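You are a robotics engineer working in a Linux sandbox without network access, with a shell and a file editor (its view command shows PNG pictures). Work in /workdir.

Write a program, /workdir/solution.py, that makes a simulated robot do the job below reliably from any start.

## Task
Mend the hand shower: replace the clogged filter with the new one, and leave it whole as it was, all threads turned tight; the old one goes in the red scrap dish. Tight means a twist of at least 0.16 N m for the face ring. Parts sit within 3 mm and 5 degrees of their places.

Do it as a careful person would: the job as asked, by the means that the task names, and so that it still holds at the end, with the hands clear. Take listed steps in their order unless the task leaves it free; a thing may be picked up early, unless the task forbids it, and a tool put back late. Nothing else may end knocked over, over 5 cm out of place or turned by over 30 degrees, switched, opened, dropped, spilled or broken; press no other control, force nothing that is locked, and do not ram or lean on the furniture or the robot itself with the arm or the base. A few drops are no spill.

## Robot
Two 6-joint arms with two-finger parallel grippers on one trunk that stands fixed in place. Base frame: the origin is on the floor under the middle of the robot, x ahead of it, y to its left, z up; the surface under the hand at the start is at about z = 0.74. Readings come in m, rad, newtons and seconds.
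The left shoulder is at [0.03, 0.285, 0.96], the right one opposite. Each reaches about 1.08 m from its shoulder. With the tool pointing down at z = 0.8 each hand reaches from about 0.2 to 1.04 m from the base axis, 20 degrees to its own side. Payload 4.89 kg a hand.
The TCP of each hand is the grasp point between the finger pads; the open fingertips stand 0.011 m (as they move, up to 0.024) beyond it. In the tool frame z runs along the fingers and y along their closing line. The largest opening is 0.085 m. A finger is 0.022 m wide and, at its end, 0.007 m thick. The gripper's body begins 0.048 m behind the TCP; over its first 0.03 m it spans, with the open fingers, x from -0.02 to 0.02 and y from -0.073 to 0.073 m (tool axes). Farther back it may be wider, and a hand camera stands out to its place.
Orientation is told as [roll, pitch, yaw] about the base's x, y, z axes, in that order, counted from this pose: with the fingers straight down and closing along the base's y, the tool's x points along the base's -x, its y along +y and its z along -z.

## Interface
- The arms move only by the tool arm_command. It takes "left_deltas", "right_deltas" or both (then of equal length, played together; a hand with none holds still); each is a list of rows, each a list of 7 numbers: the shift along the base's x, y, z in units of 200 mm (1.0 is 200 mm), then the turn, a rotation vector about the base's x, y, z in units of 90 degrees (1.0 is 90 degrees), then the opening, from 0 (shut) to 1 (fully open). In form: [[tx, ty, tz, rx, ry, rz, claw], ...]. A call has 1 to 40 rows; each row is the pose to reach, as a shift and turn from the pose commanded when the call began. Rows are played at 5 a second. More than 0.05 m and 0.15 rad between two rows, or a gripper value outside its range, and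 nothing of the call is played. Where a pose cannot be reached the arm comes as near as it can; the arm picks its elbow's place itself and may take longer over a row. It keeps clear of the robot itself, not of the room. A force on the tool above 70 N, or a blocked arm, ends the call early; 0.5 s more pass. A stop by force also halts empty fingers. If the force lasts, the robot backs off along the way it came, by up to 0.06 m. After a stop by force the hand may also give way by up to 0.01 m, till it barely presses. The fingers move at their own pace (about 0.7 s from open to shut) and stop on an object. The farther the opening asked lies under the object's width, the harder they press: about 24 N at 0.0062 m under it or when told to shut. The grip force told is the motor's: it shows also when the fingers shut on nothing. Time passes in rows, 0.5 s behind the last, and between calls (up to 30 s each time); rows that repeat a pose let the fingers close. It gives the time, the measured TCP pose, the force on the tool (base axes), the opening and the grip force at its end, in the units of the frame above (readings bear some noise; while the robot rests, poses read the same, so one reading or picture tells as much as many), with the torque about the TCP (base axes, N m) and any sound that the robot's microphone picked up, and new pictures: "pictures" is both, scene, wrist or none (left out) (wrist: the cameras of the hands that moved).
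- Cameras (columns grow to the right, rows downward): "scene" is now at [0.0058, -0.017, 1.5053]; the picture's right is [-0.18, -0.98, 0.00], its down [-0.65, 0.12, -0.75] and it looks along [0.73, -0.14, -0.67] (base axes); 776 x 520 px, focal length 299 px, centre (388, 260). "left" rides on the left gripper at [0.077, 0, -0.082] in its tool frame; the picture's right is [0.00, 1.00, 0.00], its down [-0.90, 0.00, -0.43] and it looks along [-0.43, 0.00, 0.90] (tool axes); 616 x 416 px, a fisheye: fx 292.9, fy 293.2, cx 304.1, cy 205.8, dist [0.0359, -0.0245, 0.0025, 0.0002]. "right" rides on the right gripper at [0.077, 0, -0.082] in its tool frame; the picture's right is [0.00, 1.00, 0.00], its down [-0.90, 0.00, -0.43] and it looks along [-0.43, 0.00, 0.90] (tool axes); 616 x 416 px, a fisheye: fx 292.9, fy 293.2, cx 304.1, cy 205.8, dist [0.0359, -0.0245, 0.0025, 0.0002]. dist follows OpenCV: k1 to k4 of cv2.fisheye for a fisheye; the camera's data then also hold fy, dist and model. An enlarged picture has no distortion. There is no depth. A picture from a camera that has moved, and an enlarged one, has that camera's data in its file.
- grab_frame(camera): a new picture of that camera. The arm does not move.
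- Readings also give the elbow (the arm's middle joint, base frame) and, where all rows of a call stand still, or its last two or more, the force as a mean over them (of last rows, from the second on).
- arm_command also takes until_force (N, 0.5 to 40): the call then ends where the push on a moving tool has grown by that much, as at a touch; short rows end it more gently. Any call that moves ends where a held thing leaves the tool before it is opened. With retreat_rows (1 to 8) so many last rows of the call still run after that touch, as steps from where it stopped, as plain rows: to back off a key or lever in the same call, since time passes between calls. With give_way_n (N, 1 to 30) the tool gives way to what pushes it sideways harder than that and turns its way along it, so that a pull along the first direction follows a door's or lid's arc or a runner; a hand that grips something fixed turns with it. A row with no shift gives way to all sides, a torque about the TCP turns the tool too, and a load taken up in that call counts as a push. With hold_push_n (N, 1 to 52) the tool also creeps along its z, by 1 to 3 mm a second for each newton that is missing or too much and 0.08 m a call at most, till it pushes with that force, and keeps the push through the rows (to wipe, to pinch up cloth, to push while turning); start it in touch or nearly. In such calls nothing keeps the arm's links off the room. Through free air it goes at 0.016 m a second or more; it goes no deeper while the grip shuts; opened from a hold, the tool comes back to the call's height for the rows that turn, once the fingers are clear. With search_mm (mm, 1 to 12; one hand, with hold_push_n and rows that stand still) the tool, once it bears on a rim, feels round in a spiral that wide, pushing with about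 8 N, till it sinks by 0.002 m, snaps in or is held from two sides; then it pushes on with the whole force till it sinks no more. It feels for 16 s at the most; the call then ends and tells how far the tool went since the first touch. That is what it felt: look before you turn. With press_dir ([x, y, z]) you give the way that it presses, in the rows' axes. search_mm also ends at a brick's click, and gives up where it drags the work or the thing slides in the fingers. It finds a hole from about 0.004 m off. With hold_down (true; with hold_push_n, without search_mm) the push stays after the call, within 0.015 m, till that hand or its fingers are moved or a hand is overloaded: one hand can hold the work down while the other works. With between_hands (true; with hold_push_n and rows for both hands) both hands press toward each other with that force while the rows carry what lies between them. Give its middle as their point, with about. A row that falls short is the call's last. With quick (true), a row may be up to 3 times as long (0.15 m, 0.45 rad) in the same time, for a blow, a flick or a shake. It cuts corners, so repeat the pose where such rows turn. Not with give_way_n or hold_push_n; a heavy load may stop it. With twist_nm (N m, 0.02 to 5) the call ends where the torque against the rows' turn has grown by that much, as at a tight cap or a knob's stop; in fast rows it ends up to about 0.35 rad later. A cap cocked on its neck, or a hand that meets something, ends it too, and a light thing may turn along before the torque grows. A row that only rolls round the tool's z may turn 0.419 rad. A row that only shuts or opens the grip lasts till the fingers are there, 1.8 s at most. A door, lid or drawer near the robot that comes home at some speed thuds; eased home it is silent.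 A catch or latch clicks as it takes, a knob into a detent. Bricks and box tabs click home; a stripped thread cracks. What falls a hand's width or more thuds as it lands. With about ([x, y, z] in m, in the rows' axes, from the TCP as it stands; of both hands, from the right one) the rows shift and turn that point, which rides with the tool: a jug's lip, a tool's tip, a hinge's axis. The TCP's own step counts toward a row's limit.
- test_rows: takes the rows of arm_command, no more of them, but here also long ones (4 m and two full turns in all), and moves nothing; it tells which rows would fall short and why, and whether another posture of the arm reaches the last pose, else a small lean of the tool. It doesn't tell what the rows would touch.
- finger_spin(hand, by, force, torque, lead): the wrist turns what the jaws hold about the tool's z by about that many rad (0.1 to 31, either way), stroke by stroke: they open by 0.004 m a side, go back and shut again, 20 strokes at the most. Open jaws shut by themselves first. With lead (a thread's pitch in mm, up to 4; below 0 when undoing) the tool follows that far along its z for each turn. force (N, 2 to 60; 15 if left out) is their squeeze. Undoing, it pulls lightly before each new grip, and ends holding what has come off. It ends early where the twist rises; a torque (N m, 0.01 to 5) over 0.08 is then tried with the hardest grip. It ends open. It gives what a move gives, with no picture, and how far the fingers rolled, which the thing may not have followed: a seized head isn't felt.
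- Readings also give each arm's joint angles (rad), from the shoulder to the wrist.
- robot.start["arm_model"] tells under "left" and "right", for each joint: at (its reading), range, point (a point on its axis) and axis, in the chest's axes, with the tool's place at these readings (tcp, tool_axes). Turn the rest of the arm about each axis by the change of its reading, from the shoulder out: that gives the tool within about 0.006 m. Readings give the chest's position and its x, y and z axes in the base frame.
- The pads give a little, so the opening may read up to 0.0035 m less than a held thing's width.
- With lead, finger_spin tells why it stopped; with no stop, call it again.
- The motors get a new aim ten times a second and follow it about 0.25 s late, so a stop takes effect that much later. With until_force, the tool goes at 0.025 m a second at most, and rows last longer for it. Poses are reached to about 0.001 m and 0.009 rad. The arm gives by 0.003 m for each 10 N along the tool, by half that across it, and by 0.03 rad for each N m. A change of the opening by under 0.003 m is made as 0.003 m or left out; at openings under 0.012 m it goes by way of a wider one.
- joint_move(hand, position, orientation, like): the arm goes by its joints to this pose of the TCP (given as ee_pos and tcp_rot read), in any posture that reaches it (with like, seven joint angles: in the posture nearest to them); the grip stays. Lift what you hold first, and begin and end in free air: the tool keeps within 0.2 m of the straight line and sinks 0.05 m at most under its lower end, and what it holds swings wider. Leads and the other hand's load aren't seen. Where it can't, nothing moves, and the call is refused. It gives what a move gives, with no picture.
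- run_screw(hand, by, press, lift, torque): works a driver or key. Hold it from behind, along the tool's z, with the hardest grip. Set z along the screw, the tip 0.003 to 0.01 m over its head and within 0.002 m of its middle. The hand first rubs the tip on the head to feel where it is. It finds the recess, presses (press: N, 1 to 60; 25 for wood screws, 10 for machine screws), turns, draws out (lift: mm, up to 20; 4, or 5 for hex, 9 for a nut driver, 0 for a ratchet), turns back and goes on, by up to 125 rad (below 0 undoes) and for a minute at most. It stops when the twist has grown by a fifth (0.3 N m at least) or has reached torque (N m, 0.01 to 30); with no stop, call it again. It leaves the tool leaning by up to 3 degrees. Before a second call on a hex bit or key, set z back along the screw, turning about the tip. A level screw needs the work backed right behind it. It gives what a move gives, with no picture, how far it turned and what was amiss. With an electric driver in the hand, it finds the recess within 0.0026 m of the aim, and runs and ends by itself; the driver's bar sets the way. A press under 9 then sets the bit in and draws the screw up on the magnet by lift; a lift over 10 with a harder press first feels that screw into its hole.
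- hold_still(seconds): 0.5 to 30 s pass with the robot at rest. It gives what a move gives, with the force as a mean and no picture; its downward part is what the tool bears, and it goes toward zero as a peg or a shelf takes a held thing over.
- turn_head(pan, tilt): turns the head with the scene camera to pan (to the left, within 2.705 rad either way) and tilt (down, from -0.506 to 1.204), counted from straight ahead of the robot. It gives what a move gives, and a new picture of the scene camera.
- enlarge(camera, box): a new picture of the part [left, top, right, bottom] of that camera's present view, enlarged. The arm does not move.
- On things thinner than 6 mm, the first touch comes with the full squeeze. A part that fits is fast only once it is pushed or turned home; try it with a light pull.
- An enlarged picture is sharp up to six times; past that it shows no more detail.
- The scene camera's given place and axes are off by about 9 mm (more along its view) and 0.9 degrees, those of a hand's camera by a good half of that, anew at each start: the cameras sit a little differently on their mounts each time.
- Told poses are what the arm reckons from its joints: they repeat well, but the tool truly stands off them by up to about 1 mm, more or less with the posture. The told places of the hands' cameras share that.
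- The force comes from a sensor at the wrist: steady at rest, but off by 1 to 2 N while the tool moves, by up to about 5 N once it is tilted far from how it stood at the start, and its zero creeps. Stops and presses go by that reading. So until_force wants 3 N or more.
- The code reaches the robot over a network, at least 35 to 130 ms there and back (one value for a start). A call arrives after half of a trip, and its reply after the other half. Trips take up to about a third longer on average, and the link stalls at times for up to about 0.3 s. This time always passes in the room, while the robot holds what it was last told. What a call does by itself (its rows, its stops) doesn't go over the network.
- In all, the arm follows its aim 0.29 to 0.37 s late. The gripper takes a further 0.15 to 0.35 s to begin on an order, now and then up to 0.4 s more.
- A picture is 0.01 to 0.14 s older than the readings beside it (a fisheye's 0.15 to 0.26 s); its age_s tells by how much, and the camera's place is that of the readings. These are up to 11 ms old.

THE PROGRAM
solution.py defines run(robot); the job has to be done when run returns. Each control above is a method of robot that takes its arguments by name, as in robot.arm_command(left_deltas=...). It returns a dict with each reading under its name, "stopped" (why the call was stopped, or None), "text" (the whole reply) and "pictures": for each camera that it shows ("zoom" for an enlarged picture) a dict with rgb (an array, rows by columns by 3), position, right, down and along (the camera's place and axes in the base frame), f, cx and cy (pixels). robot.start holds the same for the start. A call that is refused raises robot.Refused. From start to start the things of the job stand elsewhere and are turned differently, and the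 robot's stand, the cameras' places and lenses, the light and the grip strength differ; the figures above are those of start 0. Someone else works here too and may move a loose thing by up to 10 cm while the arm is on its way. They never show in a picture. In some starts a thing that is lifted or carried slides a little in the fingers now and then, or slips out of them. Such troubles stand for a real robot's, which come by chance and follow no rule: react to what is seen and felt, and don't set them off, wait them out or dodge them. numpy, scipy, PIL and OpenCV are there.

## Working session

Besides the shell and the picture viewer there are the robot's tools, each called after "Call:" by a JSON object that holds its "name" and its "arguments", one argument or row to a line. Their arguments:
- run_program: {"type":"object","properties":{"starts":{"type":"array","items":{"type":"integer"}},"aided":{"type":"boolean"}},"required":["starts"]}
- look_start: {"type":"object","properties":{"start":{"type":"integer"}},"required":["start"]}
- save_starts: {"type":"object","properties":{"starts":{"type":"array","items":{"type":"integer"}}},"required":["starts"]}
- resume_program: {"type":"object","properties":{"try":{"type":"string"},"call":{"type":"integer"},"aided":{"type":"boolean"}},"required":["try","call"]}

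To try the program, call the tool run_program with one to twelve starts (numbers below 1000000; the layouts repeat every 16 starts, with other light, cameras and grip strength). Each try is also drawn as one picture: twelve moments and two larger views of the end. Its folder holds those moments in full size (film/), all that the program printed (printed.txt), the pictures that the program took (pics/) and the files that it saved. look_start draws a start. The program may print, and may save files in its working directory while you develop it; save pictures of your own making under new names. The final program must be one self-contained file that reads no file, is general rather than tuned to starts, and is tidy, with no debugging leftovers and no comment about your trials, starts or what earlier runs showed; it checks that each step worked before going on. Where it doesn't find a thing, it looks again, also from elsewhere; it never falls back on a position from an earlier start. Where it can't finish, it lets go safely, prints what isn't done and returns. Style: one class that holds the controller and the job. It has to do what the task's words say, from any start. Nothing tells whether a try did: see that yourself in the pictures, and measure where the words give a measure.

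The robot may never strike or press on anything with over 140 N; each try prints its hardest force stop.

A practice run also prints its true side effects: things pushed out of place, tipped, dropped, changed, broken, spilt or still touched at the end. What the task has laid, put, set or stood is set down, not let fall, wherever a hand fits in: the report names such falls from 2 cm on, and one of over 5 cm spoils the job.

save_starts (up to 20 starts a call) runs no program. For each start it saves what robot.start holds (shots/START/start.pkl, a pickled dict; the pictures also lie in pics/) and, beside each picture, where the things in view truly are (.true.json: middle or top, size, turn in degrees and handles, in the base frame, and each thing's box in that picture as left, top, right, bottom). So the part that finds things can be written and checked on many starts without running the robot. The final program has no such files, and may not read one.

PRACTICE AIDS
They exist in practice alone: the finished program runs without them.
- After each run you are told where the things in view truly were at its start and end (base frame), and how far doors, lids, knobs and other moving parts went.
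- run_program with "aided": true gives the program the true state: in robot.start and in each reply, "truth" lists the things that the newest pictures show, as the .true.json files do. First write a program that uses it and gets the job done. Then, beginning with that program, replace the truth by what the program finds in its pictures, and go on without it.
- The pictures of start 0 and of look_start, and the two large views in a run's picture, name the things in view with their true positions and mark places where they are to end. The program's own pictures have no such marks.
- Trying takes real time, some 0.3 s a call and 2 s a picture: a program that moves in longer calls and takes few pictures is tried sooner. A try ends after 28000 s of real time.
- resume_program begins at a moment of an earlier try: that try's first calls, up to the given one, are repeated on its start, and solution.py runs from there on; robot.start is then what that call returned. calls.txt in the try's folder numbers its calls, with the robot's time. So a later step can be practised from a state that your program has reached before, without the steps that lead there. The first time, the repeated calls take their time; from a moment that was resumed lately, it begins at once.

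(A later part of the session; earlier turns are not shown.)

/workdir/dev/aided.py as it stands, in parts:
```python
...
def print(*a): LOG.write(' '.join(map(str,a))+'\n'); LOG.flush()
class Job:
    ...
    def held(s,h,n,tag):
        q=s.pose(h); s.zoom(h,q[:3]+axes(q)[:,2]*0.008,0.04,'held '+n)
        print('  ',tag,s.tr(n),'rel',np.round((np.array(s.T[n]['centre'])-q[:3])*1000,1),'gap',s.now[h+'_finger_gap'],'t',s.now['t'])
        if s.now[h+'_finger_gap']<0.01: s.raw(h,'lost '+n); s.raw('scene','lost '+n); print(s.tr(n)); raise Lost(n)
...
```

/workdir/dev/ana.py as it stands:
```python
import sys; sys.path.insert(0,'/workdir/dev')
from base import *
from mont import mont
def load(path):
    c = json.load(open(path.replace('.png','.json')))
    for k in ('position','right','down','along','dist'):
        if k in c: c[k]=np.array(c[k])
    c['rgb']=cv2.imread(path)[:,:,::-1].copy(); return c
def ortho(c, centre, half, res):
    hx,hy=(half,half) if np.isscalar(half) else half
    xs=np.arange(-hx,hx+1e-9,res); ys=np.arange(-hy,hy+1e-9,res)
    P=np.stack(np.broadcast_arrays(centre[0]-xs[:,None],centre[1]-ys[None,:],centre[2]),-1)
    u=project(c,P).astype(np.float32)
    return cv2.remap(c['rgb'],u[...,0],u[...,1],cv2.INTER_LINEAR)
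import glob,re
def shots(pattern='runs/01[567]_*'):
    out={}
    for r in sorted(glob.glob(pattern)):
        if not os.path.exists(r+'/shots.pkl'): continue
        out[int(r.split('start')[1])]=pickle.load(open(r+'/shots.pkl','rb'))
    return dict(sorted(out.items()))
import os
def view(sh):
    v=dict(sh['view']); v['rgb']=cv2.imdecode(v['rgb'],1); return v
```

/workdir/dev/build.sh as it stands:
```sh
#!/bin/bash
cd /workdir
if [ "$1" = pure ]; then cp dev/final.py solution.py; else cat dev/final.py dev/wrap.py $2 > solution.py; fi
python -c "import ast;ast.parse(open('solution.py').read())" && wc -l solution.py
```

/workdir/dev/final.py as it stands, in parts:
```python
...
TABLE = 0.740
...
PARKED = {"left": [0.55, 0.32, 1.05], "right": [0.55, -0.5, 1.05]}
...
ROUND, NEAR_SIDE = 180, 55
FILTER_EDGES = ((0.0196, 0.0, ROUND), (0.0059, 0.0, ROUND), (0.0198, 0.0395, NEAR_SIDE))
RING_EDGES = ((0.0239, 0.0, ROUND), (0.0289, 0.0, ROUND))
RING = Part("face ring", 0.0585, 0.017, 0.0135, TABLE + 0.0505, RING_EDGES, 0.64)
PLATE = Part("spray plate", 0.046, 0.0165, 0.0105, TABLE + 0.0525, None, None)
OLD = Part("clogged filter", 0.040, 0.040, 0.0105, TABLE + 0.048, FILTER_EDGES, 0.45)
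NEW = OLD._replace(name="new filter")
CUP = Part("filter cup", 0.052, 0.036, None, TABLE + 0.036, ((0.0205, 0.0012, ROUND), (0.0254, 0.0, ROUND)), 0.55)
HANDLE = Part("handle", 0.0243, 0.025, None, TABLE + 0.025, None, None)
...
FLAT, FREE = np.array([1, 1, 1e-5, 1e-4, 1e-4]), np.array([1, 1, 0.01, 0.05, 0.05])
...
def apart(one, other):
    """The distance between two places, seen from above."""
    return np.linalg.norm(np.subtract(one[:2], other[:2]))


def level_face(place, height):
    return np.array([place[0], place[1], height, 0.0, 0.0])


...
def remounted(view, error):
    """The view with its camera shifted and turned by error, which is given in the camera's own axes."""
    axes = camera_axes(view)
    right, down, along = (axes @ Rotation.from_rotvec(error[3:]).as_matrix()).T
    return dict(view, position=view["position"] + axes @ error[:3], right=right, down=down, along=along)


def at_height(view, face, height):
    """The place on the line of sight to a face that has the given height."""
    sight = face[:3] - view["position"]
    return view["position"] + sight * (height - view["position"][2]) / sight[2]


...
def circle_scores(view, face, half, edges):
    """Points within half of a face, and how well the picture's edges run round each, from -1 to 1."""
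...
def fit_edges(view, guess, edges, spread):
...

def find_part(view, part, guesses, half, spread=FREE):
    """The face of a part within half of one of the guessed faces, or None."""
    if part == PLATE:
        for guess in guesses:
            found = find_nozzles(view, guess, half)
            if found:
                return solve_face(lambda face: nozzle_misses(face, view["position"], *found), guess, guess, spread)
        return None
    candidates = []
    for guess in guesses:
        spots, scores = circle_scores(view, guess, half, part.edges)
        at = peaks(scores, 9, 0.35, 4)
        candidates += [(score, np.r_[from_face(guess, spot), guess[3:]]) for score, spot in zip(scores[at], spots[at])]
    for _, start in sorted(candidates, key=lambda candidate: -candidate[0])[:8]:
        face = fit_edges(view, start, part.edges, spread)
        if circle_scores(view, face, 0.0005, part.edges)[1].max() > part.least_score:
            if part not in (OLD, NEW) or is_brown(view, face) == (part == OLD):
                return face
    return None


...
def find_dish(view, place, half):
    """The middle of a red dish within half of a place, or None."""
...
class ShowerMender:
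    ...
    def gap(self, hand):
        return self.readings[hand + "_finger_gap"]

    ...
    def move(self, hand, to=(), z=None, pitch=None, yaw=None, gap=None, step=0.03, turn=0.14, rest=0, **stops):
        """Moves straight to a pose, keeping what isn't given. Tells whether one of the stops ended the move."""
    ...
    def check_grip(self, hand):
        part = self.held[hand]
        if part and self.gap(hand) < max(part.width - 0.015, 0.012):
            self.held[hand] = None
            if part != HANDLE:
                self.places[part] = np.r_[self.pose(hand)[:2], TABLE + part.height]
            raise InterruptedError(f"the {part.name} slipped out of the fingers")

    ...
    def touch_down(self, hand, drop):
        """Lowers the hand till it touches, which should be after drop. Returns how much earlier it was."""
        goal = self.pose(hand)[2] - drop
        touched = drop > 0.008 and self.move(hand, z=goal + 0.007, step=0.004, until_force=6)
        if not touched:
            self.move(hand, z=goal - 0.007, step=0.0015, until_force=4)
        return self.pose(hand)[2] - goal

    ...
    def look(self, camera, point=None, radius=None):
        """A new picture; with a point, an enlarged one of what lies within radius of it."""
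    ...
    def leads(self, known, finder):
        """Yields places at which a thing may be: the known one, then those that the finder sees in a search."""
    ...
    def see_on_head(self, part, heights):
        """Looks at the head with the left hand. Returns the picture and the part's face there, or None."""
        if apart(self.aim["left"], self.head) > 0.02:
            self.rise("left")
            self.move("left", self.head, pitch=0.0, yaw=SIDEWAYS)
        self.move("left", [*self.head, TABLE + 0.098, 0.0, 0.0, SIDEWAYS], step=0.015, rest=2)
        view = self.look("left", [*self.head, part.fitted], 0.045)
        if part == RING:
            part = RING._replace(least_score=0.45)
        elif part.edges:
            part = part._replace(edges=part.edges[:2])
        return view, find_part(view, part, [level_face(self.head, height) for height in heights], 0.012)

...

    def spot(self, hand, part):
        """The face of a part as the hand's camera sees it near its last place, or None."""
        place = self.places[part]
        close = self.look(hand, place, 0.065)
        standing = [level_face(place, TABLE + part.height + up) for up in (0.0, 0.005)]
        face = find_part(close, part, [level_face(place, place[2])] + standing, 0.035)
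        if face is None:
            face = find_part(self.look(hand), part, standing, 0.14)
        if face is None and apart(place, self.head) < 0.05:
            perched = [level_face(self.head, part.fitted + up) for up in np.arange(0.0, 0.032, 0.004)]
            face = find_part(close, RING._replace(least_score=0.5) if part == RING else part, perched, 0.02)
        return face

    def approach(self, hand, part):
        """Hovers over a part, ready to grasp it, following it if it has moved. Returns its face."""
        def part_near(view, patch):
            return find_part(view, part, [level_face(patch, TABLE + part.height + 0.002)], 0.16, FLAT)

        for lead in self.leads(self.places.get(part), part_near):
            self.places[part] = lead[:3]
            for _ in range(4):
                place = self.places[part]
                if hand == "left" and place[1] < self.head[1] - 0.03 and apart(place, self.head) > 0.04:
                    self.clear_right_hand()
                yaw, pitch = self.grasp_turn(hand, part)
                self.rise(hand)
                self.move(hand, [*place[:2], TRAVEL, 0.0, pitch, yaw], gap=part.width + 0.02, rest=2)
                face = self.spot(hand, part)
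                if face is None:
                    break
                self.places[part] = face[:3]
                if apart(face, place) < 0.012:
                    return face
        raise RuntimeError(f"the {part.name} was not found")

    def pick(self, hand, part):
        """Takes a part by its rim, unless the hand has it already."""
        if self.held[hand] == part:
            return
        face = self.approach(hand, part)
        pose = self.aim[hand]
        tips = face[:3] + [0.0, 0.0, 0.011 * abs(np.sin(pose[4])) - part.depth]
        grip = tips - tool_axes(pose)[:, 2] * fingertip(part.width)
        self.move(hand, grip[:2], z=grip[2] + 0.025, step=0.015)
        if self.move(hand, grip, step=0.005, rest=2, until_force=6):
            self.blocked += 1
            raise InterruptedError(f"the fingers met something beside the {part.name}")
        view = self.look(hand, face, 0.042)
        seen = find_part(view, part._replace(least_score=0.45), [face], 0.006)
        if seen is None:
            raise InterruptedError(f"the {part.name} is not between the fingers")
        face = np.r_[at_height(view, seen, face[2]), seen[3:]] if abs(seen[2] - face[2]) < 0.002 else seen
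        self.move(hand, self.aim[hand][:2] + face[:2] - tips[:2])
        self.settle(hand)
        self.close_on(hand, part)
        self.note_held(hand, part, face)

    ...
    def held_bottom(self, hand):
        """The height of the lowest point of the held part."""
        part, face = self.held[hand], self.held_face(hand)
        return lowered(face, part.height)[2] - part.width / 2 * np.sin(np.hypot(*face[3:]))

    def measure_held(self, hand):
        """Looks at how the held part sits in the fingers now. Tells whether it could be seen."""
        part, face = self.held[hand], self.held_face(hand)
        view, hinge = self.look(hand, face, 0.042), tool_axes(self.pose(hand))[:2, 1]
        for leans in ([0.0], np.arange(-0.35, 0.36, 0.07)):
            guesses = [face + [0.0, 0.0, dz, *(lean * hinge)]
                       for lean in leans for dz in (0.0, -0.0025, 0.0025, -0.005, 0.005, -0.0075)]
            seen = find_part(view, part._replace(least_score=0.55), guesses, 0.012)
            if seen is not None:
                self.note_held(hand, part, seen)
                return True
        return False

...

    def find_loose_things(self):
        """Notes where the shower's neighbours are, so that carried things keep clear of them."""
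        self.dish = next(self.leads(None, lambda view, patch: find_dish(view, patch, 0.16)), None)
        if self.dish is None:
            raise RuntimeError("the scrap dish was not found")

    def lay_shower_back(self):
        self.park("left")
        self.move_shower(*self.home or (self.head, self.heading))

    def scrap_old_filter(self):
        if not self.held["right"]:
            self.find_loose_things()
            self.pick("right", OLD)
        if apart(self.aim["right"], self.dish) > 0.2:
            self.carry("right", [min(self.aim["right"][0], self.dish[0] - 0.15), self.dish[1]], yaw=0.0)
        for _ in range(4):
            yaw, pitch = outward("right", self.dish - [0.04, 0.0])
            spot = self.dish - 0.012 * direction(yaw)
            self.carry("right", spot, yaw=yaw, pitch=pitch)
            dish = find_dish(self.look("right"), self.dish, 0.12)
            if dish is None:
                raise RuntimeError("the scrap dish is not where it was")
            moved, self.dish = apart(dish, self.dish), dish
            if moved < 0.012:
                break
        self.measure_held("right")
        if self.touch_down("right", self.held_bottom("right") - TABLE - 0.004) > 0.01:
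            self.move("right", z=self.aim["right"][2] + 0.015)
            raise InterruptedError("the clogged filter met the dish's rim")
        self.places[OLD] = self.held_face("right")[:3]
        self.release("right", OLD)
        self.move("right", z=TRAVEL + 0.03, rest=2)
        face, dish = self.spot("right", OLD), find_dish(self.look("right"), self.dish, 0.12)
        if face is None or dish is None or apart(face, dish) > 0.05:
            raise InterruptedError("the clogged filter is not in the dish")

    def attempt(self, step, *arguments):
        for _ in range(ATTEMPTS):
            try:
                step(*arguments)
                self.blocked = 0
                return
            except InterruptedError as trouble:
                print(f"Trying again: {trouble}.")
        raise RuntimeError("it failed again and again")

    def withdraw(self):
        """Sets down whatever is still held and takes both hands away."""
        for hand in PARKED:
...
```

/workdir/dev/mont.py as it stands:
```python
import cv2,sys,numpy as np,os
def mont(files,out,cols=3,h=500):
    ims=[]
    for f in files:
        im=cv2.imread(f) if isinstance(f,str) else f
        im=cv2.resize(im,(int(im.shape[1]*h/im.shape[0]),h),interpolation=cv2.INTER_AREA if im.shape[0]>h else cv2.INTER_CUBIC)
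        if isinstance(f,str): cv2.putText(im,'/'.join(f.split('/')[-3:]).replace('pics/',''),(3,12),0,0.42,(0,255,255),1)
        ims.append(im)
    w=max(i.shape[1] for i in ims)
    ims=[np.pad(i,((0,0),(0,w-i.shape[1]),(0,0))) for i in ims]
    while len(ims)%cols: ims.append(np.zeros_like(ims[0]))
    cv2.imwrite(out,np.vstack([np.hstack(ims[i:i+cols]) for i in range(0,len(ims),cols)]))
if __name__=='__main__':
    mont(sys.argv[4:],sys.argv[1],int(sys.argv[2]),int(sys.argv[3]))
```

```bash
cd /workdir && cat > dev/ed.py <<'E'
def edit(pairs, path='/workdir/dev/final.py'):
    s=open(path).read()
    for a,b in pairs:
        assert s.count(a)==1,(s.count(a),a)
        s=s.replace(a,b)
    open(path,'w').write(s)
def between(a,b,new,path='/workdir/dev/final.py'):
    s=open(path).read(); assert s.count(a)==1,(s.count(a),a); i=s.index(a); j=s.index(b,i+1)
    open(path,'w').write(s[:i]+new+s[j:])
E
python - <<'E'
import sys; sys.path.insert(0,'dev')
from ed import *
edit([
('FILTER_EDGES = ((0.0196, 0.0, ROUND), (0.0059, 0.0, ROUND), (0.0198, 0.0395, NEAR_SIDE))',
 'FILTER_EDGES = ((0.01985, 0.0, ROUND), (0.0059, 0.0, ROUND))\nHELD_FILTER_EDGES = ((0.0195, 0.0, ROUND), (0.0059, 0.0, ROUND), (0.0198, 0.0395, NEAR_SIDE))'),
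('def find_part(view, part, guesses, half, spread=FREE):','def find_part(view, part, guesses, half, spread=FREE, least=None, edges=None):'),
('''    candidates = []
    for guess in guesses:
        spots, scores = circle_scores(view, guess, half, part.edges)''','''    least, edges, candidates = least or part.least_score, edges or part.edges, []
    for guess in guesses:
        spots, scores = circle_scores(view, guess, half, edges)'''),
('''        face = fit_edges(view, start, part.edges, spread)
        if circle_scores(view, face, 0.0005, part.edges)[1].max() > part.least_score:''','''        face = fit_edges(view, start, edges, spread)
        if circle_scores(view, face, 0.0005, edges)[1].max() > least:'''),
('''        if part == RING:
            part = RING._replace(least_score=0.45)
        elif part.edges:
            part = part._replace(edges=part.edges[:2])
        return view, find_part(view, part, [level_face(self.head, height) for height in heights], 0.012)''',
'''        return view, find_part(view, part, [level_face(self.head, height) for height in heights], 0.012, least=0.45)'''),
('''            if part != HANDLE:
                self.places''','''            if part == HANDLE:
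                self.hold = None
            else:
                self.places'''),
('''        seen = find_part(view, part._replace(least_score=0.45), [face], 0.006)
''','''        seen = find_part(view, part, [face], 0.006, least=0.45)
'''),
('''        face = np.r_[at_height(view, seen, face[2]), seen[3:]] if abs(seen[2] - face[2]) < 0.002 else seen
''','''        face = np.r_[at_height(view, seen, face[2]), face[3:]]
'''),
('''            seen = find_part(view, part._replace(least_score=0.55), guesses, 0.012)
''','''            seen = find_part(view, part, guesses, 0.012, least=0.55, edges=HELD_FILTER_EDGES if part in (OLD, NEW) else None)
'''),
('''            except InterruptedError as trouble:
                print(f"Trying again: {trouble}.")
''','''            except InterruptedError as trouble:
                print(f"Trying again: {trouble}.")
            for hand in PARKED:
                if not self.held[hand] and self.opening[hand] == 0.0:
                    self.move(hand, gap=self.gap(hand) + 0.016)
'''),
('''            if dish is None:
                raise RuntimeError("the scrap dish is not where it was")
''','''            if dish is None:
                break
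'''),
('''        if self.touch_down("right", self.held_bottom("right") - TABLE - 0.004) > 0.01:
''','''        if self.touch_down("right", self.held_bottom("right") - TABLE - 0.003) > 0.01:
'''),
])
between('    def spot(self, hand, part):','    def approach(','''    def spot(self, hand, part):
        """The face of a part as the hand's camera sees it near its last place, or None."""
        place = self.places[part]
        view = close = self.look(hand, place, 0.065)
        heights = [TABLE + part.height, TABLE + part.height + 0.005]
        face = find_part(close, part, [level_face(place, height) for height in [place[2], *heights]], 0.035)
        if face is None and apart(place, self.head) < 0.05:
            perched = [level_face(self.head, part.fitted + up) for up in np.arange(0.0, 0.032, 0.004)]
            face = find_part(close, part, perched, 0.02, least=0.53)
        if face is None:
            view = self.look(hand)
            face = find_part(view, part, [level_face(place, height) for height in heights], 0.14)
        if face is not None and np.hypot(*face[3:]) < 0.05:
            for height in [*heights, part.fitted]:
                if abs(face[2] - height) < 0.0025:
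                    return level_face(at_height(view, face, height), height)
        return face

''')
between('    def find_loose_things(self):','    def lay_shower_back(','''    def find_scrap_dish(self):
        self.dish = next(self.leads(None, lambda view, patch: find_dish(view, patch, 0.16)), None)
        if self.dish is None:
            raise RuntimeError("the scrap dish was not found")

''')
s=open('dev/final.py').read().replace('find_loose_things','find_scrap_dish'); open('dev/final.py','w').write(s)
E
dev/build.sh dev; wc -l dev/final.py; cat > /tmp/e.py <<'E'
import sys; sys.path.insert(0,'/workdir/dev')
from ana import shots, view, pickle
from final import *
np.set_printoptions(precision=2, suppress=True, linewidth=160)
S=shots(); CAL=pickle.load(open('dev/cal.pkl','rb'))
for tag,P,z in (('hover clogged filter',OLD,0.788),('seated new filter',NEW,0.788),('around clogged filter',OLD,.788),('cup',CUP,0.776),('closed',RING,0.7833),('seated spray plate',PLATE,0.7925),('hover face ring',RING,0.757),('wide face ring',RING,0.757),('wide spray plate',PLATE,0.7565),('wide new filter',NEW,0.785)):
    out=[]
    for s in S:
        sh=[x for x in S[s] if x['tag']==tag and x['cam']=='left']
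        if not sh: continue
        sh=sh[0 if tag in('cup','wide new filter') else -1]; v=view(sh); v['log']=np.log(v['rgb'].astype(np.float32)+8); v=remounted(v,CAL[s])
        f=find_part(v,P,[level_face(sh['pose'],z)],0.14 if 'wide' in tag else 0.012,least=0.45 if tag=='closed' else None)
        if f is None: print('none',tag,s); continue
        out.append(np.r_[(f[2]-z)*1000,np.degrees(f[3:])])
    print(tag,np.mean(out,0),np.std(out,0),np.abs(out).max(0))
E
python /tmp/e.py
```

```text
1031 solution.py
983 dev/final.py
hover clogged filter [ 0.14  0.89 -0.04] [0.5  0.21 0.21] [1.15 1.27 0.55]
seated new filter [ 0.39  0.78 -0.01] [0.36 0.1  0.18] [0.82 0.96 0.49]
around clogged filter [-0.23  1.02 -0.1 ] [0.41 0.12 0.18] [1.54 1.35 0.5 ]
cup [ 0.6   0.23 -0.6 ] [0.42 0.16 0.28] [1.27 0.56 1.06]
closed [-0.12  0.2   0.41] [0.5  0.97 0.23] [1.3  3.67 0.8 ]
seated spray plate [-0.22  0.08 -0.21] [0.37 0.12 0.15] [1.28 0.31 0.46]
hover face ring [0.25 0.25 0.17] [0.41 0.12 0.13] [0.86 0.5  0.37]
wide face ring [-0.12  0.13 -0.01] [0.46 0.25 0.24] [1.45 0.83 0.47]
wide spray plate [-0.16 -0.    0.07] [0.43 0.18 0.14] [1.55 0.5  0.45]
wide new filter [0.7  0.23 0.75] [0.78 0.45 0.6 ] [2.32 1.14 1.92]
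```

```bash
cd /workdir && wc -l dev/final.py && sed -n 1,420p dev/final.py
```

```text
983 dev/final.py
"""Mends the hand shower: swaps its clogged filter for the new one and scraps the old one.

The right hand brings the shower to where both hands reach and holds it by the handle. The left hand
takes the head apart and builds it up again. The right hand then lays the shower back and puts the
clogged filter in the red dish.

A hand's pose is [x, y, z, roll, pitch, yaw]. A round part's "face" is the middle of its top and its
lean, [x, y, z, lean about x, lean about y]. Points within a face are complex numbers.
A step that raises InterruptedError is begun anew; RuntimeError ends the job.
"""
from collections import namedtuple

import cv2
import numpy as np
from scipy import ndimage
from scipy.optimize import least_squares
from scipy.signal import fftconvolve
from scipy.spatial.transform import Rotation

# The robot and its table.
TABLE = 0.740
TRAVEL = TABLE + 0.12
FULL_GAP = 0.085
TOOL_DOWN = np.diag([-1.0, 1.0, -1.0])
ARM_BASES = {"left": np.array([0.06, 0.42]), "right": np.array([0.06, -0.42])}
PARKED = {"left": [0.55, 0.32, 1.05], "right": [0.55, -0.5, 1.05]}
PATCHES = np.array([[x, y] for x in (0.84, 0.58) for y in (-0.15, 0.15, -0.45)])
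BENCH = np.array([0.63, -0.05])
SIDEWAYS = -np.pi / 2
ATTEMPTS = 6

# The shower. A part is gripped depth under its top, and fitted is the height of that top on the head.
# An edge is a circle's radius, its drop under the top, and the arc that shows, in degrees from the camera.
Part = namedtuple("Part", "name width height depth fitted edges least_score")
ROUND, NEAR_SIDE = 180, 55
FILTER_EDGES = ((0.01985, 0.0, ROUND), (0.0059, 0.0, ROUND))
HELD_FILTER_EDGES = ((0.0195, 0.0, ROUND), (0.0059, 0.0, ROUND), (0.0198, 0.0395, NEAR_SIDE))
RING_EDGES = ((0.0239, 0.0, ROUND), (0.0289, 0.0, ROUND))
RING = Part("face ring", 0.0585, 0.017, 0.0135, TABLE + 0.0505, RING_EDGES, 0.64)
PLATE = Part("spray plate", 0.046, 0.0165, 0.0105, TABLE + 0.0525, None, None)
OLD = Part("clogged filter", 0.040, 0.040, 0.0105, TABLE + 0.048, FILTER_EDGES, 0.45)
NEW = OLD._replace(name="new filter")
CUP = Part("filter cup", 0.052, 0.036, None, TABLE + 0.036, ((0.0205, 0.0012, ROUND), (0.0254, 0.0, ROUND)), 0.55)
HANDLE = Part("handle", 0.0243, 0.025, None, TABLE + 0.025, None, None)
NOZZLES = np.concatenate([0.006 * k * np.exp(2j * np.pi * np.arange(6 * k) / (6 * k)) for k in (1, 2, 3)])
RING_TIGHT = TABLE + 0.0433
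THREAD_LEAD = 0.0024 / (2 * np.pi)
STROKE = (-3.05, -0.1)
FINAL_TWIST = 0.4

# Where parts wait, from the bench; and the right hand's holds, as distance from the head and pitch.
WAITING = {RING: (-0.085, 0.175), PLATE: (0.01, 0.2), OLD: (-0.095, 0.045), NEW: (0.025, 0.1)}
CARRY_REACH, FAR_HOLD, NEAR_HOLD = 0.097, (0.125, 0.8), (0.072, 0.92)

# How far a face may differ from its guess, as standard deviations.
FLAT, FREE = np.array([1, 1, 1e-5, 1e-4, 1e-4]), np.array([1, 1, 0.01, 0.05, 0.05])


def tool_axes(pose):
    return Rotation.from_euler("xyz", pose[3:]).as_matrix() @ TOOL_DOWN


def fingertip(gap):
    """How far the fingertips stand beyond the TCP at an opening."""
    return np.interp(gap, [0.024, 0.04, 0.047, 0.059, 0.067, 0.085], [0.0235, 0.0222, 0.0209, 0.0185, 0.0166, 0.0103])


def outward(hand, place):
    """The yaw away from a hand's arm towards a place, and the pitch with which the hand still reaches it."""
    way = place[:2] - ARM_BASES[hand]
    return np.arctan2(way[1], way[0]), -np.arcsin(np.clip((np.linalg.norm(way) - 0.885) / 0.2, 0.0, 0.65))


def direction(angle):
    return np.array([np.cos(angle), np.sin(angle)])


def wrapped(angle):
    return (angle + np.pi) % (2 * np.pi) - np.pi


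def apart(one, other):
    """The distance between two places, seen from above."""
    return np.linalg.norm(np.subtract(one[:2], other[:2]))


def level_face(place, height):
    return np.array([place[0], place[1], height, 0.0, 0.0])


def face_axes(face):
    return Rotation.from_rotvec([face[3], face[4], 0.0]).as_matrix()


def face_from(middle, normal):
    lean = np.array([-normal[1], normal[0]])
    return np.r_[middle, lean / np.sinc(np.arccos(min(normal[2], 1.0)) / np.pi)]


def lowered(face, drop):
    return np.r_[face[:3] - drop * face_axes(face)[:, 2], face[3:]]


def from_face(face, spots):
    return face[:3] + np.stack([spots.real, spots.imag], -1) @ face_axes(face)[:, :2].T


def onto_face(face, eye, rays):
    """The points of a face at which rays from the eye meet it."""
    axes = face_axes(face)
    origin, rays = (eye - face[:3]) @ axes, rays @ axes
    hits = origin - rays * (origin[2] / rays[:, 2:])
    return hits[:, 0] + 1j * hits[:, 1]


def camera_axes(view):
    return np.column_stack([view["right"], view["down"], view["along"]])


def remounted(view, error):
    """The view with its camera shifted and turned by error, which is given in the camera's own axes."""
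    axes = camera_axes(view)
    right, down, along = (axes @ Rotation.from_rotvec(error[3:]).as_matrix()).T
    return dict(view, position=view["position"] + axes @ error[:3], right=right, down=down, along=along)


def at_height(view, face, height):
    """The place on the line of sight to a face that has the given height."""
    sight = face[:3] - view["position"]
    return view["position"] + sight * (height - view["position"][2]) / sight[2]


def project(view, points):
    x, y, z = np.moveaxis((np.asarray(points) - view["position"]) @ camera_axes(view), -1, 0)
    if view.get("model") == "fisheye":
        radius = np.hypot(x, y) + 1e-12
        angle = np.arctan2(radius, z)
        scale = angle * np.polyval([*view["dist"][::-1], 1.0], angle ** 2) / radius
    else:
        scale = 1.0 / np.maximum(z, 1e-4)
    return np.stack([view["cx"] + view["f"] * scale * x, view["cy"] + view.get("fy", view["f"]) * scale * y], -1)


def sample(view, points):
    """The logarithms of the colours at a 2-D array of points, and which of the points are in the picture."""
    u, v = np.moveaxis(project(view, points).astype(np.float32), -1, 0)
    rows, cols = view["log"].shape[:2]
    inside = (u >= 0) & (v >= 0) & (u <= cols - 1) & (v <= rows - 1)
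    return cv2.remap(view["log"], u, v, cv2.INTER_LINEAR, borderMode=cv2.BORDER_REPLICATE), inside


def grid(half, step):
    ticks = np.arange(-round(half / step), round(half / step) + 1) * step
    return ticks[:, None] + 1j * ticks[None, :]


def peaks(score, spacing, least, count=None):
    """Indices of the local maxima of score, the best first."""
    rows, cols = np.nonzero((score == ndimage.maximum_filter(score, spacing)) & (score > least))
    order = np.argsort(-score[rows, cols])[:count]
    return rows[order], cols[order]


def find_nozzles(view, face, half):
    """Rays to the nozzles of a spray plate within half of a face, and their places on the plate; or None."""
    step = 0.0004
    spots = grid(half + 0.022, step)
    grey = sample(view, from_face(face, spots))[0].mean(2)
    dark = cv2.GaussianBlur(grey, (0, 0), 3.5) - cv2.GaussianBlur(grey, (0, 0), 1.75)
    dx, dy = np.gradient(dark)
    (dxx, dxy), dyy = np.gradient(dx), np.gradient(dy, axis=1)
    at = peaks(np.where(dxx * dyy - dxy ** 2 > 0.17 * (dxx + dyy) ** 2, dark, 0), 7, 0.03)
    dots = spots[at] - step * (dx[at] / dxx[at] + 1j * dy[at] / dyy[at])
    votes = np.zeros(spots.shape)
    votes[at] = 1
    basis = np.column_stack([np.ones(len(NOZZLES)), NOZZLES.real, NOZZLES.imag])
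    best, most = None, 27
    for scale in (1.0, 0.93, 1.08, 0.86, 1.16):
        radius = np.abs(grid(0.025, step)) / scale
        rings = np.cos(2 * np.pi * radius / 0.006) * (radius > 0.003) * (radius < 0.021)
        patterns = scale * np.outer(np.exp(1j * np.radians(np.arange(0, 60, 3))), NOZZLES)
        for centre in spots[peaks(fftconvolve(votes, rings, "same"), 7, 12, 4)]:
            near = dots[np.abs(dots - centre) < 0.026]
            misses = np.abs(centre + patterns[..., None] - near).min(2)
            model = centre + patterns[np.minimum(misses, 0.002).sum(1).argmin()]
            for reach in (0.002, 0.0015, 0.0008):
                match = near[np.abs(model[:, None] - near).argmin(1)]
                good = np.abs(match - model) < reach
                model = basis @ np.linalg.lstsq(basis[good], match[good], rcond=None)[0]
            if good.sum() > most:
                best, most = (from_face(face, match[good]) - view["position"], NOZZLES[good]), good.sum()
    return best


def nozzle_misses(face, eye, rays, places):
    """How far the rays pass from the nozzles of a plate at face, however it is turned."""
    hits = onto_face(face, eye, rays)
    turn = np.vdot(places, hits)
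    misses = hits - places * turn / abs(turn)
    return np.r_[misses.real, misses.imag]


def circle_scores(view, face, half, edges):
    """Points within half of a face, and how well the picture's edges run round each, from -1 to 1."""
    step = 0.0005
    radii = [radius for radius, _, arc in edges if arc == ROUND]
    spots = grid(half + max(radii) + 0.002, step)
    colour, inside = sample(view, from_face(face, spots))
    dx, dy = np.gradient(cv2.GaussianBlur(colour, (0, 0), 1.0), axis=(0, 1))
    slopes = ((dx + 1j * dy) ** 2).mean(2)
    disc = grid(max(radii) + 0.002, step)
    bands = [np.exp(-0.5 * ((np.abs(disc) - radius) / 0.0004) ** 2) for radius in radii]
    kernel = np.mean([band / band.sum() for band in bands], 0) * np.exp(-2j * np.angle(disc))
    scores = fftconvolve(inside * slopes / (np.abs(slopes) + 0.015 ** 2), kernel, "valid").real
    margin = (len(spots) - len(scores)) // 2
    return spots[margin:margin + len(scores), margin:margin + len(scores)], scores


def edge_rays(view, face, edge, reach):
    """Rays to the strongest change of colour within reach of one of a part's edges."""
    radius, drop, arc = edge
    plane = lowered(face, drop)
    spokes = np.exp(2j * np.pi * np.arange(360) / 360)
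    offsets, step = np.linspace(-1.5 * reach, 1.5 * reach, 61, retstep=True)
    colour, inside = sample(view, from_face(plane, np.outer(spokes, radius + offsets)))
    colour = np.exp(colour - colour.mean((1, 2), keepdims=True))
    slope = ndimage.gaussian_filter(colour, (1.2, 0.00012 / step, 0), (0, 1, 0), mode=("wrap", "nearest", "nearest"))
    slope = np.linalg.norm(slope[:, 10:-10], axis=2) / step
    offset = offsets[10 + slope.argmax(1)]
    side = np.degrees(np.abs(np.angle(spokes / complex(*(view["position"] - face[:3])[:2]))))
    good = inside.all(1) & (slope.max(1) > 100) & (np.abs(offset) < 0.97 * reach) & (side <= arc)
    return (from_face(plane, spokes * (radius + offset)) - view["position"])[good][::3]


def solve_face(misses, start, guess, spread):
    """The face that makes the misses small, with outliers counting little."""
    def terms(face):
        scaled = misses(face) / 0.00015
        return np.r_[0.5 * np.sign(scaled) * np.sqrt(np.log1p(scaled ** 2)), (face - guess) / spread]
    return least_squares(terms, start, x_scale=[0.001, 0.001, 0.001, 0.02, 0.02]).x


def fit_edges(view, guess, edges, spread):
    face = guess
    for reach in (0.0012, 0.0007, 0.0005):
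        found = [(edge_rays(view, face, edge, reach), *edge[:2]) for edge in edges]
        face = solve_face(lambda trial: np.concatenate([
            np.abs(onto_face(lowered(trial, drop), view["position"], rays)) - radius for rays, radius, drop in found
        ]), face, guess, spread)
    return face


def is_brown(view, face):
    red, _, blue = np.median(sample(view, from_face(face, np.outer(NOZZLES[6:18], [0.8, 1.25])))[0], axis=(0, 1))
    return red - blue > 0.36


def find_part(view, part, guesses, half, spread=FREE, least=None, edges=None):
    """The face of a part within half of one of the guessed faces, or None."""
    if part == PLATE:
        for guess in guesses:
            found = find_nozzles(view, guess, half)
            if found:
                return solve_face(lambda face: nozzle_misses(face, view["position"], *found), guess, guess, spread)
        return None
    least, edges, candidates = least or part.least_score, edges or part.edges, []
    for guess in guesses:
        spots, scores = circle_scores(view, guess, half, edges)
        at = peaks(scores, 9, 0.35, 4)
        candidates += [(score, np.r_[from_face(guess, spot), guess[3:]]) for score, spot in zip(scores[at], spots[at])]
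    for _, start in sorted(candidates, key=lambda candidate: -candidate[0])[:8]:
        face = fit_edges(view, start, edges, spread)
        if circle_scores(view, face, 0.0005, edges)[1].max() > least:
            if part not in (OLD, NEW) or is_brown(view, face) == (part == OLD):
                return face
    return None


def shows_handle(view, head, heading):
    """Above 1 where the strip from head along heading has streaky chrome and then a grey grip on green."""
    along = np.r_[direction(heading), 0.0]
    axis = np.r_[head[:2], TABLE + HANDLE.height / 2] + np.linspace(0.055, 0.13, 76)[:, None] * along
    across = np.cross(along, axis[50] - view["position"])
    across *= HANDLE.width / 2 / np.linalg.norm(across)
    colour, inside = sample(view, axis[:, None] + np.linspace(-1.7, 1.7, 41)[:, None] * across)
    green = (colour[45:, :, 1] - colour[45:, :, 0]).mean(0)
    contrast = min(green[:8].mean(), green[-8:].mean()) - green[9:-9].mean()
    chrome = colour[:22, 10:-10].mean(2)
    streaks = np.abs(np.diff(chrome, axis=1)).mean() - np.abs(np.diff(chrome, axis=0)).mean()
    return inside.all() * contrast / 0.022 * np.clip(streaks / 0.04, 0, 1)


def find_heading(view, head):
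    """The direction from the shower's head along its handle, or None."""
    headings = np.radians(np.arange(-180, 180))
    scores = [shows_handle(view, head, heading) for heading in headings]
    return headings[np.argmax(scores)] if max(scores) > 1 else None


def find_dish(view, place, half):
    """The middle of a red dish within half of a place, or None."""
    step = 0.002
    spots = grid(half + 0.07, step)
    colour, inside = sample(view, from_face(level_face(place, TABLE + 0.022), spots))
    red = ndimage.binary_opening(inside & (colour[..., 0] - colour[..., 1] > 0.7), iterations=2).astype(np.uint8)
    if red.sum() < 500:
        return None
    hull = cv2.fillConvexPoly(np.zeros_like(red), cv2.convexHull(cv2.findNonZero(red)), 1)
    room = ndimage.distance_transform_edt(np.pad(hull, 1))[1:-1, 1:-1] * step
    middle = spots[room > room.max() - step].mean()
    return place[:2] + [middle.real, middle.imag] if 0.04 < room.max() < 0.08 else None


class ShowerMender:
    """The controller of both hands, and the job."""

    def __init__(self, robot):
        self.robot = robot
        self.readings = robot.start
        self.aim = {hand: np.r_[robot.start[hand + "_ee_pos"], robot.start[hand + "_tcp_rot"]] for hand in PARKED}
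        self.opening = dict.fromkeys(PARKED, FULL_GAP)
        self.first_views = dict(robot.start["pictures"])
        self.first_poses = {hand: pose.copy() for hand, pose in self.aim.items()}
        self.mount_errors = {}
        self.held = dict.fromkeys(PARKED)
        self.in_tool = {}      # the middle and the normal of each held part's face, in tool axes
        self.places = {}       # where the top of each loose part was last seen
        self.taken_spots = []
        self.blocked = 0       # how often the fingers have met something on their way down in this step
        self.top = PLATE       # what the shower's head shows from above
        self.head = None
        self.heading = SIDEWAYS
        self.home = None
        self.hold = None
        self.dish = None

    # Moving and feeling

    def pose(self, hand):
        pose = np.r_[self.readings[hand + "_ee_pos"], self.readings[hand + "_tcp_rot"]]
        pose[5] = self.aim[hand][5] + wrapped(pose[5] - self.aim[hand][5])
        return pose

    def gap(self, hand):
        return self.readings[hand + "_finger_gap"]

    def push(self, hand):
        """The upward force on the tool."""
        return self.readings[hand + "_contact_force"][2]

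    def twist(self, hand):
        return self.readings[hand + "_wrist_torque"][2]

    def move(self, hand, to=(), z=None, pitch=None, yaw=None, gap=None, step=0.03, turn=0.14, rest=0, **stops):
        """Moves straight to a pose, keeping what isn't given. Tells whether one of the stops ended the move."""
        start = self.aim[hand]
        goal = start.copy()
        goal[:len(to)] = to
        for index, value in ((2, z), (4, pitch), (5, yaw)):
            if value is not None:
                goal[index] = value
        if gap is not None:
            self.opening[hand] = min(gap, FULL_GAP)
        way = goal - start
        count = int(max(np.linalg.norm(way[:3]) / step, np.abs(way[3:]).sum() / turn)) + 1
        path = [start + way * k / count for k in range(1, count + 1)] + [goal] * rest
        stopped = None
        while path and not stopped:
            origin = self.aim[hand]
            poses = [pose for pose in path[:40] if abs(pose[5] - origin[5]) < 3.0]
            path = path[len(poses):]
            rows = [np.r_[(pose[:3] - origin[:3]) / 0.2,
                          Rotation.from_matrix(tool_axes(pose) @ tool_axes(origin).T).as_rotvec() / (np.pi / 2),
                          self.opening[hand] / FULL_GAP].tolist() for pose in poses]
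            self.readings = self.robot.arm_command(**{hand + "_deltas": rows}, **stops)
            self.aim[hand] = poses[-1]
            stopped = self.readings["stopped"]
        if stopped:
            reached = self.pose(hand)
            if "row's line" in stopped and way[:3].any():
                reached = start + way * np.clip((reached - start)[:3] @ way[:3] / (way[:3] @ way[:3]), 0, 1)
            self.aim[hand] = reached
        self.check_grip(hand)
        if stopped and "asked" not in stopped:
            raise InterruptedError(f"the {hand} hand was {stopped}")
        return bool(stopped)

    def check_grip(self, hand):
        part = self.held[hand]
        if part and self.gap(hand) < max(part.width - 0.015, 0.012):
            self.held[hand] = None
            if part == HANDLE:
                self.hold = None
            else:
                self.places[part] = np.r_[self.pose(hand)[:2], TABLE + part.height]
            raise InterruptedError(f"the {part.name} slipped out of the fingers")

    def settle(self, hand):
        """Takes out the small difference between the pose aimed at and the one reached."""
        goal, reached = self.aim[hand], self.pose(hand)
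        if np.linalg.norm((goal - reached)[:3]) > 0.006:
            raise InterruptedError(f"the {hand} hand fell short")
        self.aim[hand] = reached
        self.move(hand, goal, rest=2)

    def rise(self, hand):
        if self.aim[hand][2] < TRAVEL - 0.001:
            self.move(hand, z=TRAVEL, step=0.02)

    def park(self, hand):
        if np.linalg.norm(self.aim[hand][:3] - PARKED[hand]) > 0.01:
            self.rise(hand)
            self.move(hand, [*PARKED[hand], 0.0, 0.0, 0.0], gap=FULL_GAP, step=0.04)

    def close_on(self, hand, part):
        self.move(hand, gap=0.0, rest=1)
        if abs(self.gap(hand) - part.width) > 0.004:
            self.move(hand, gap=part.width + 0.025)
            raise InterruptedError(f"the fingers did not close on the {part.name}")
```

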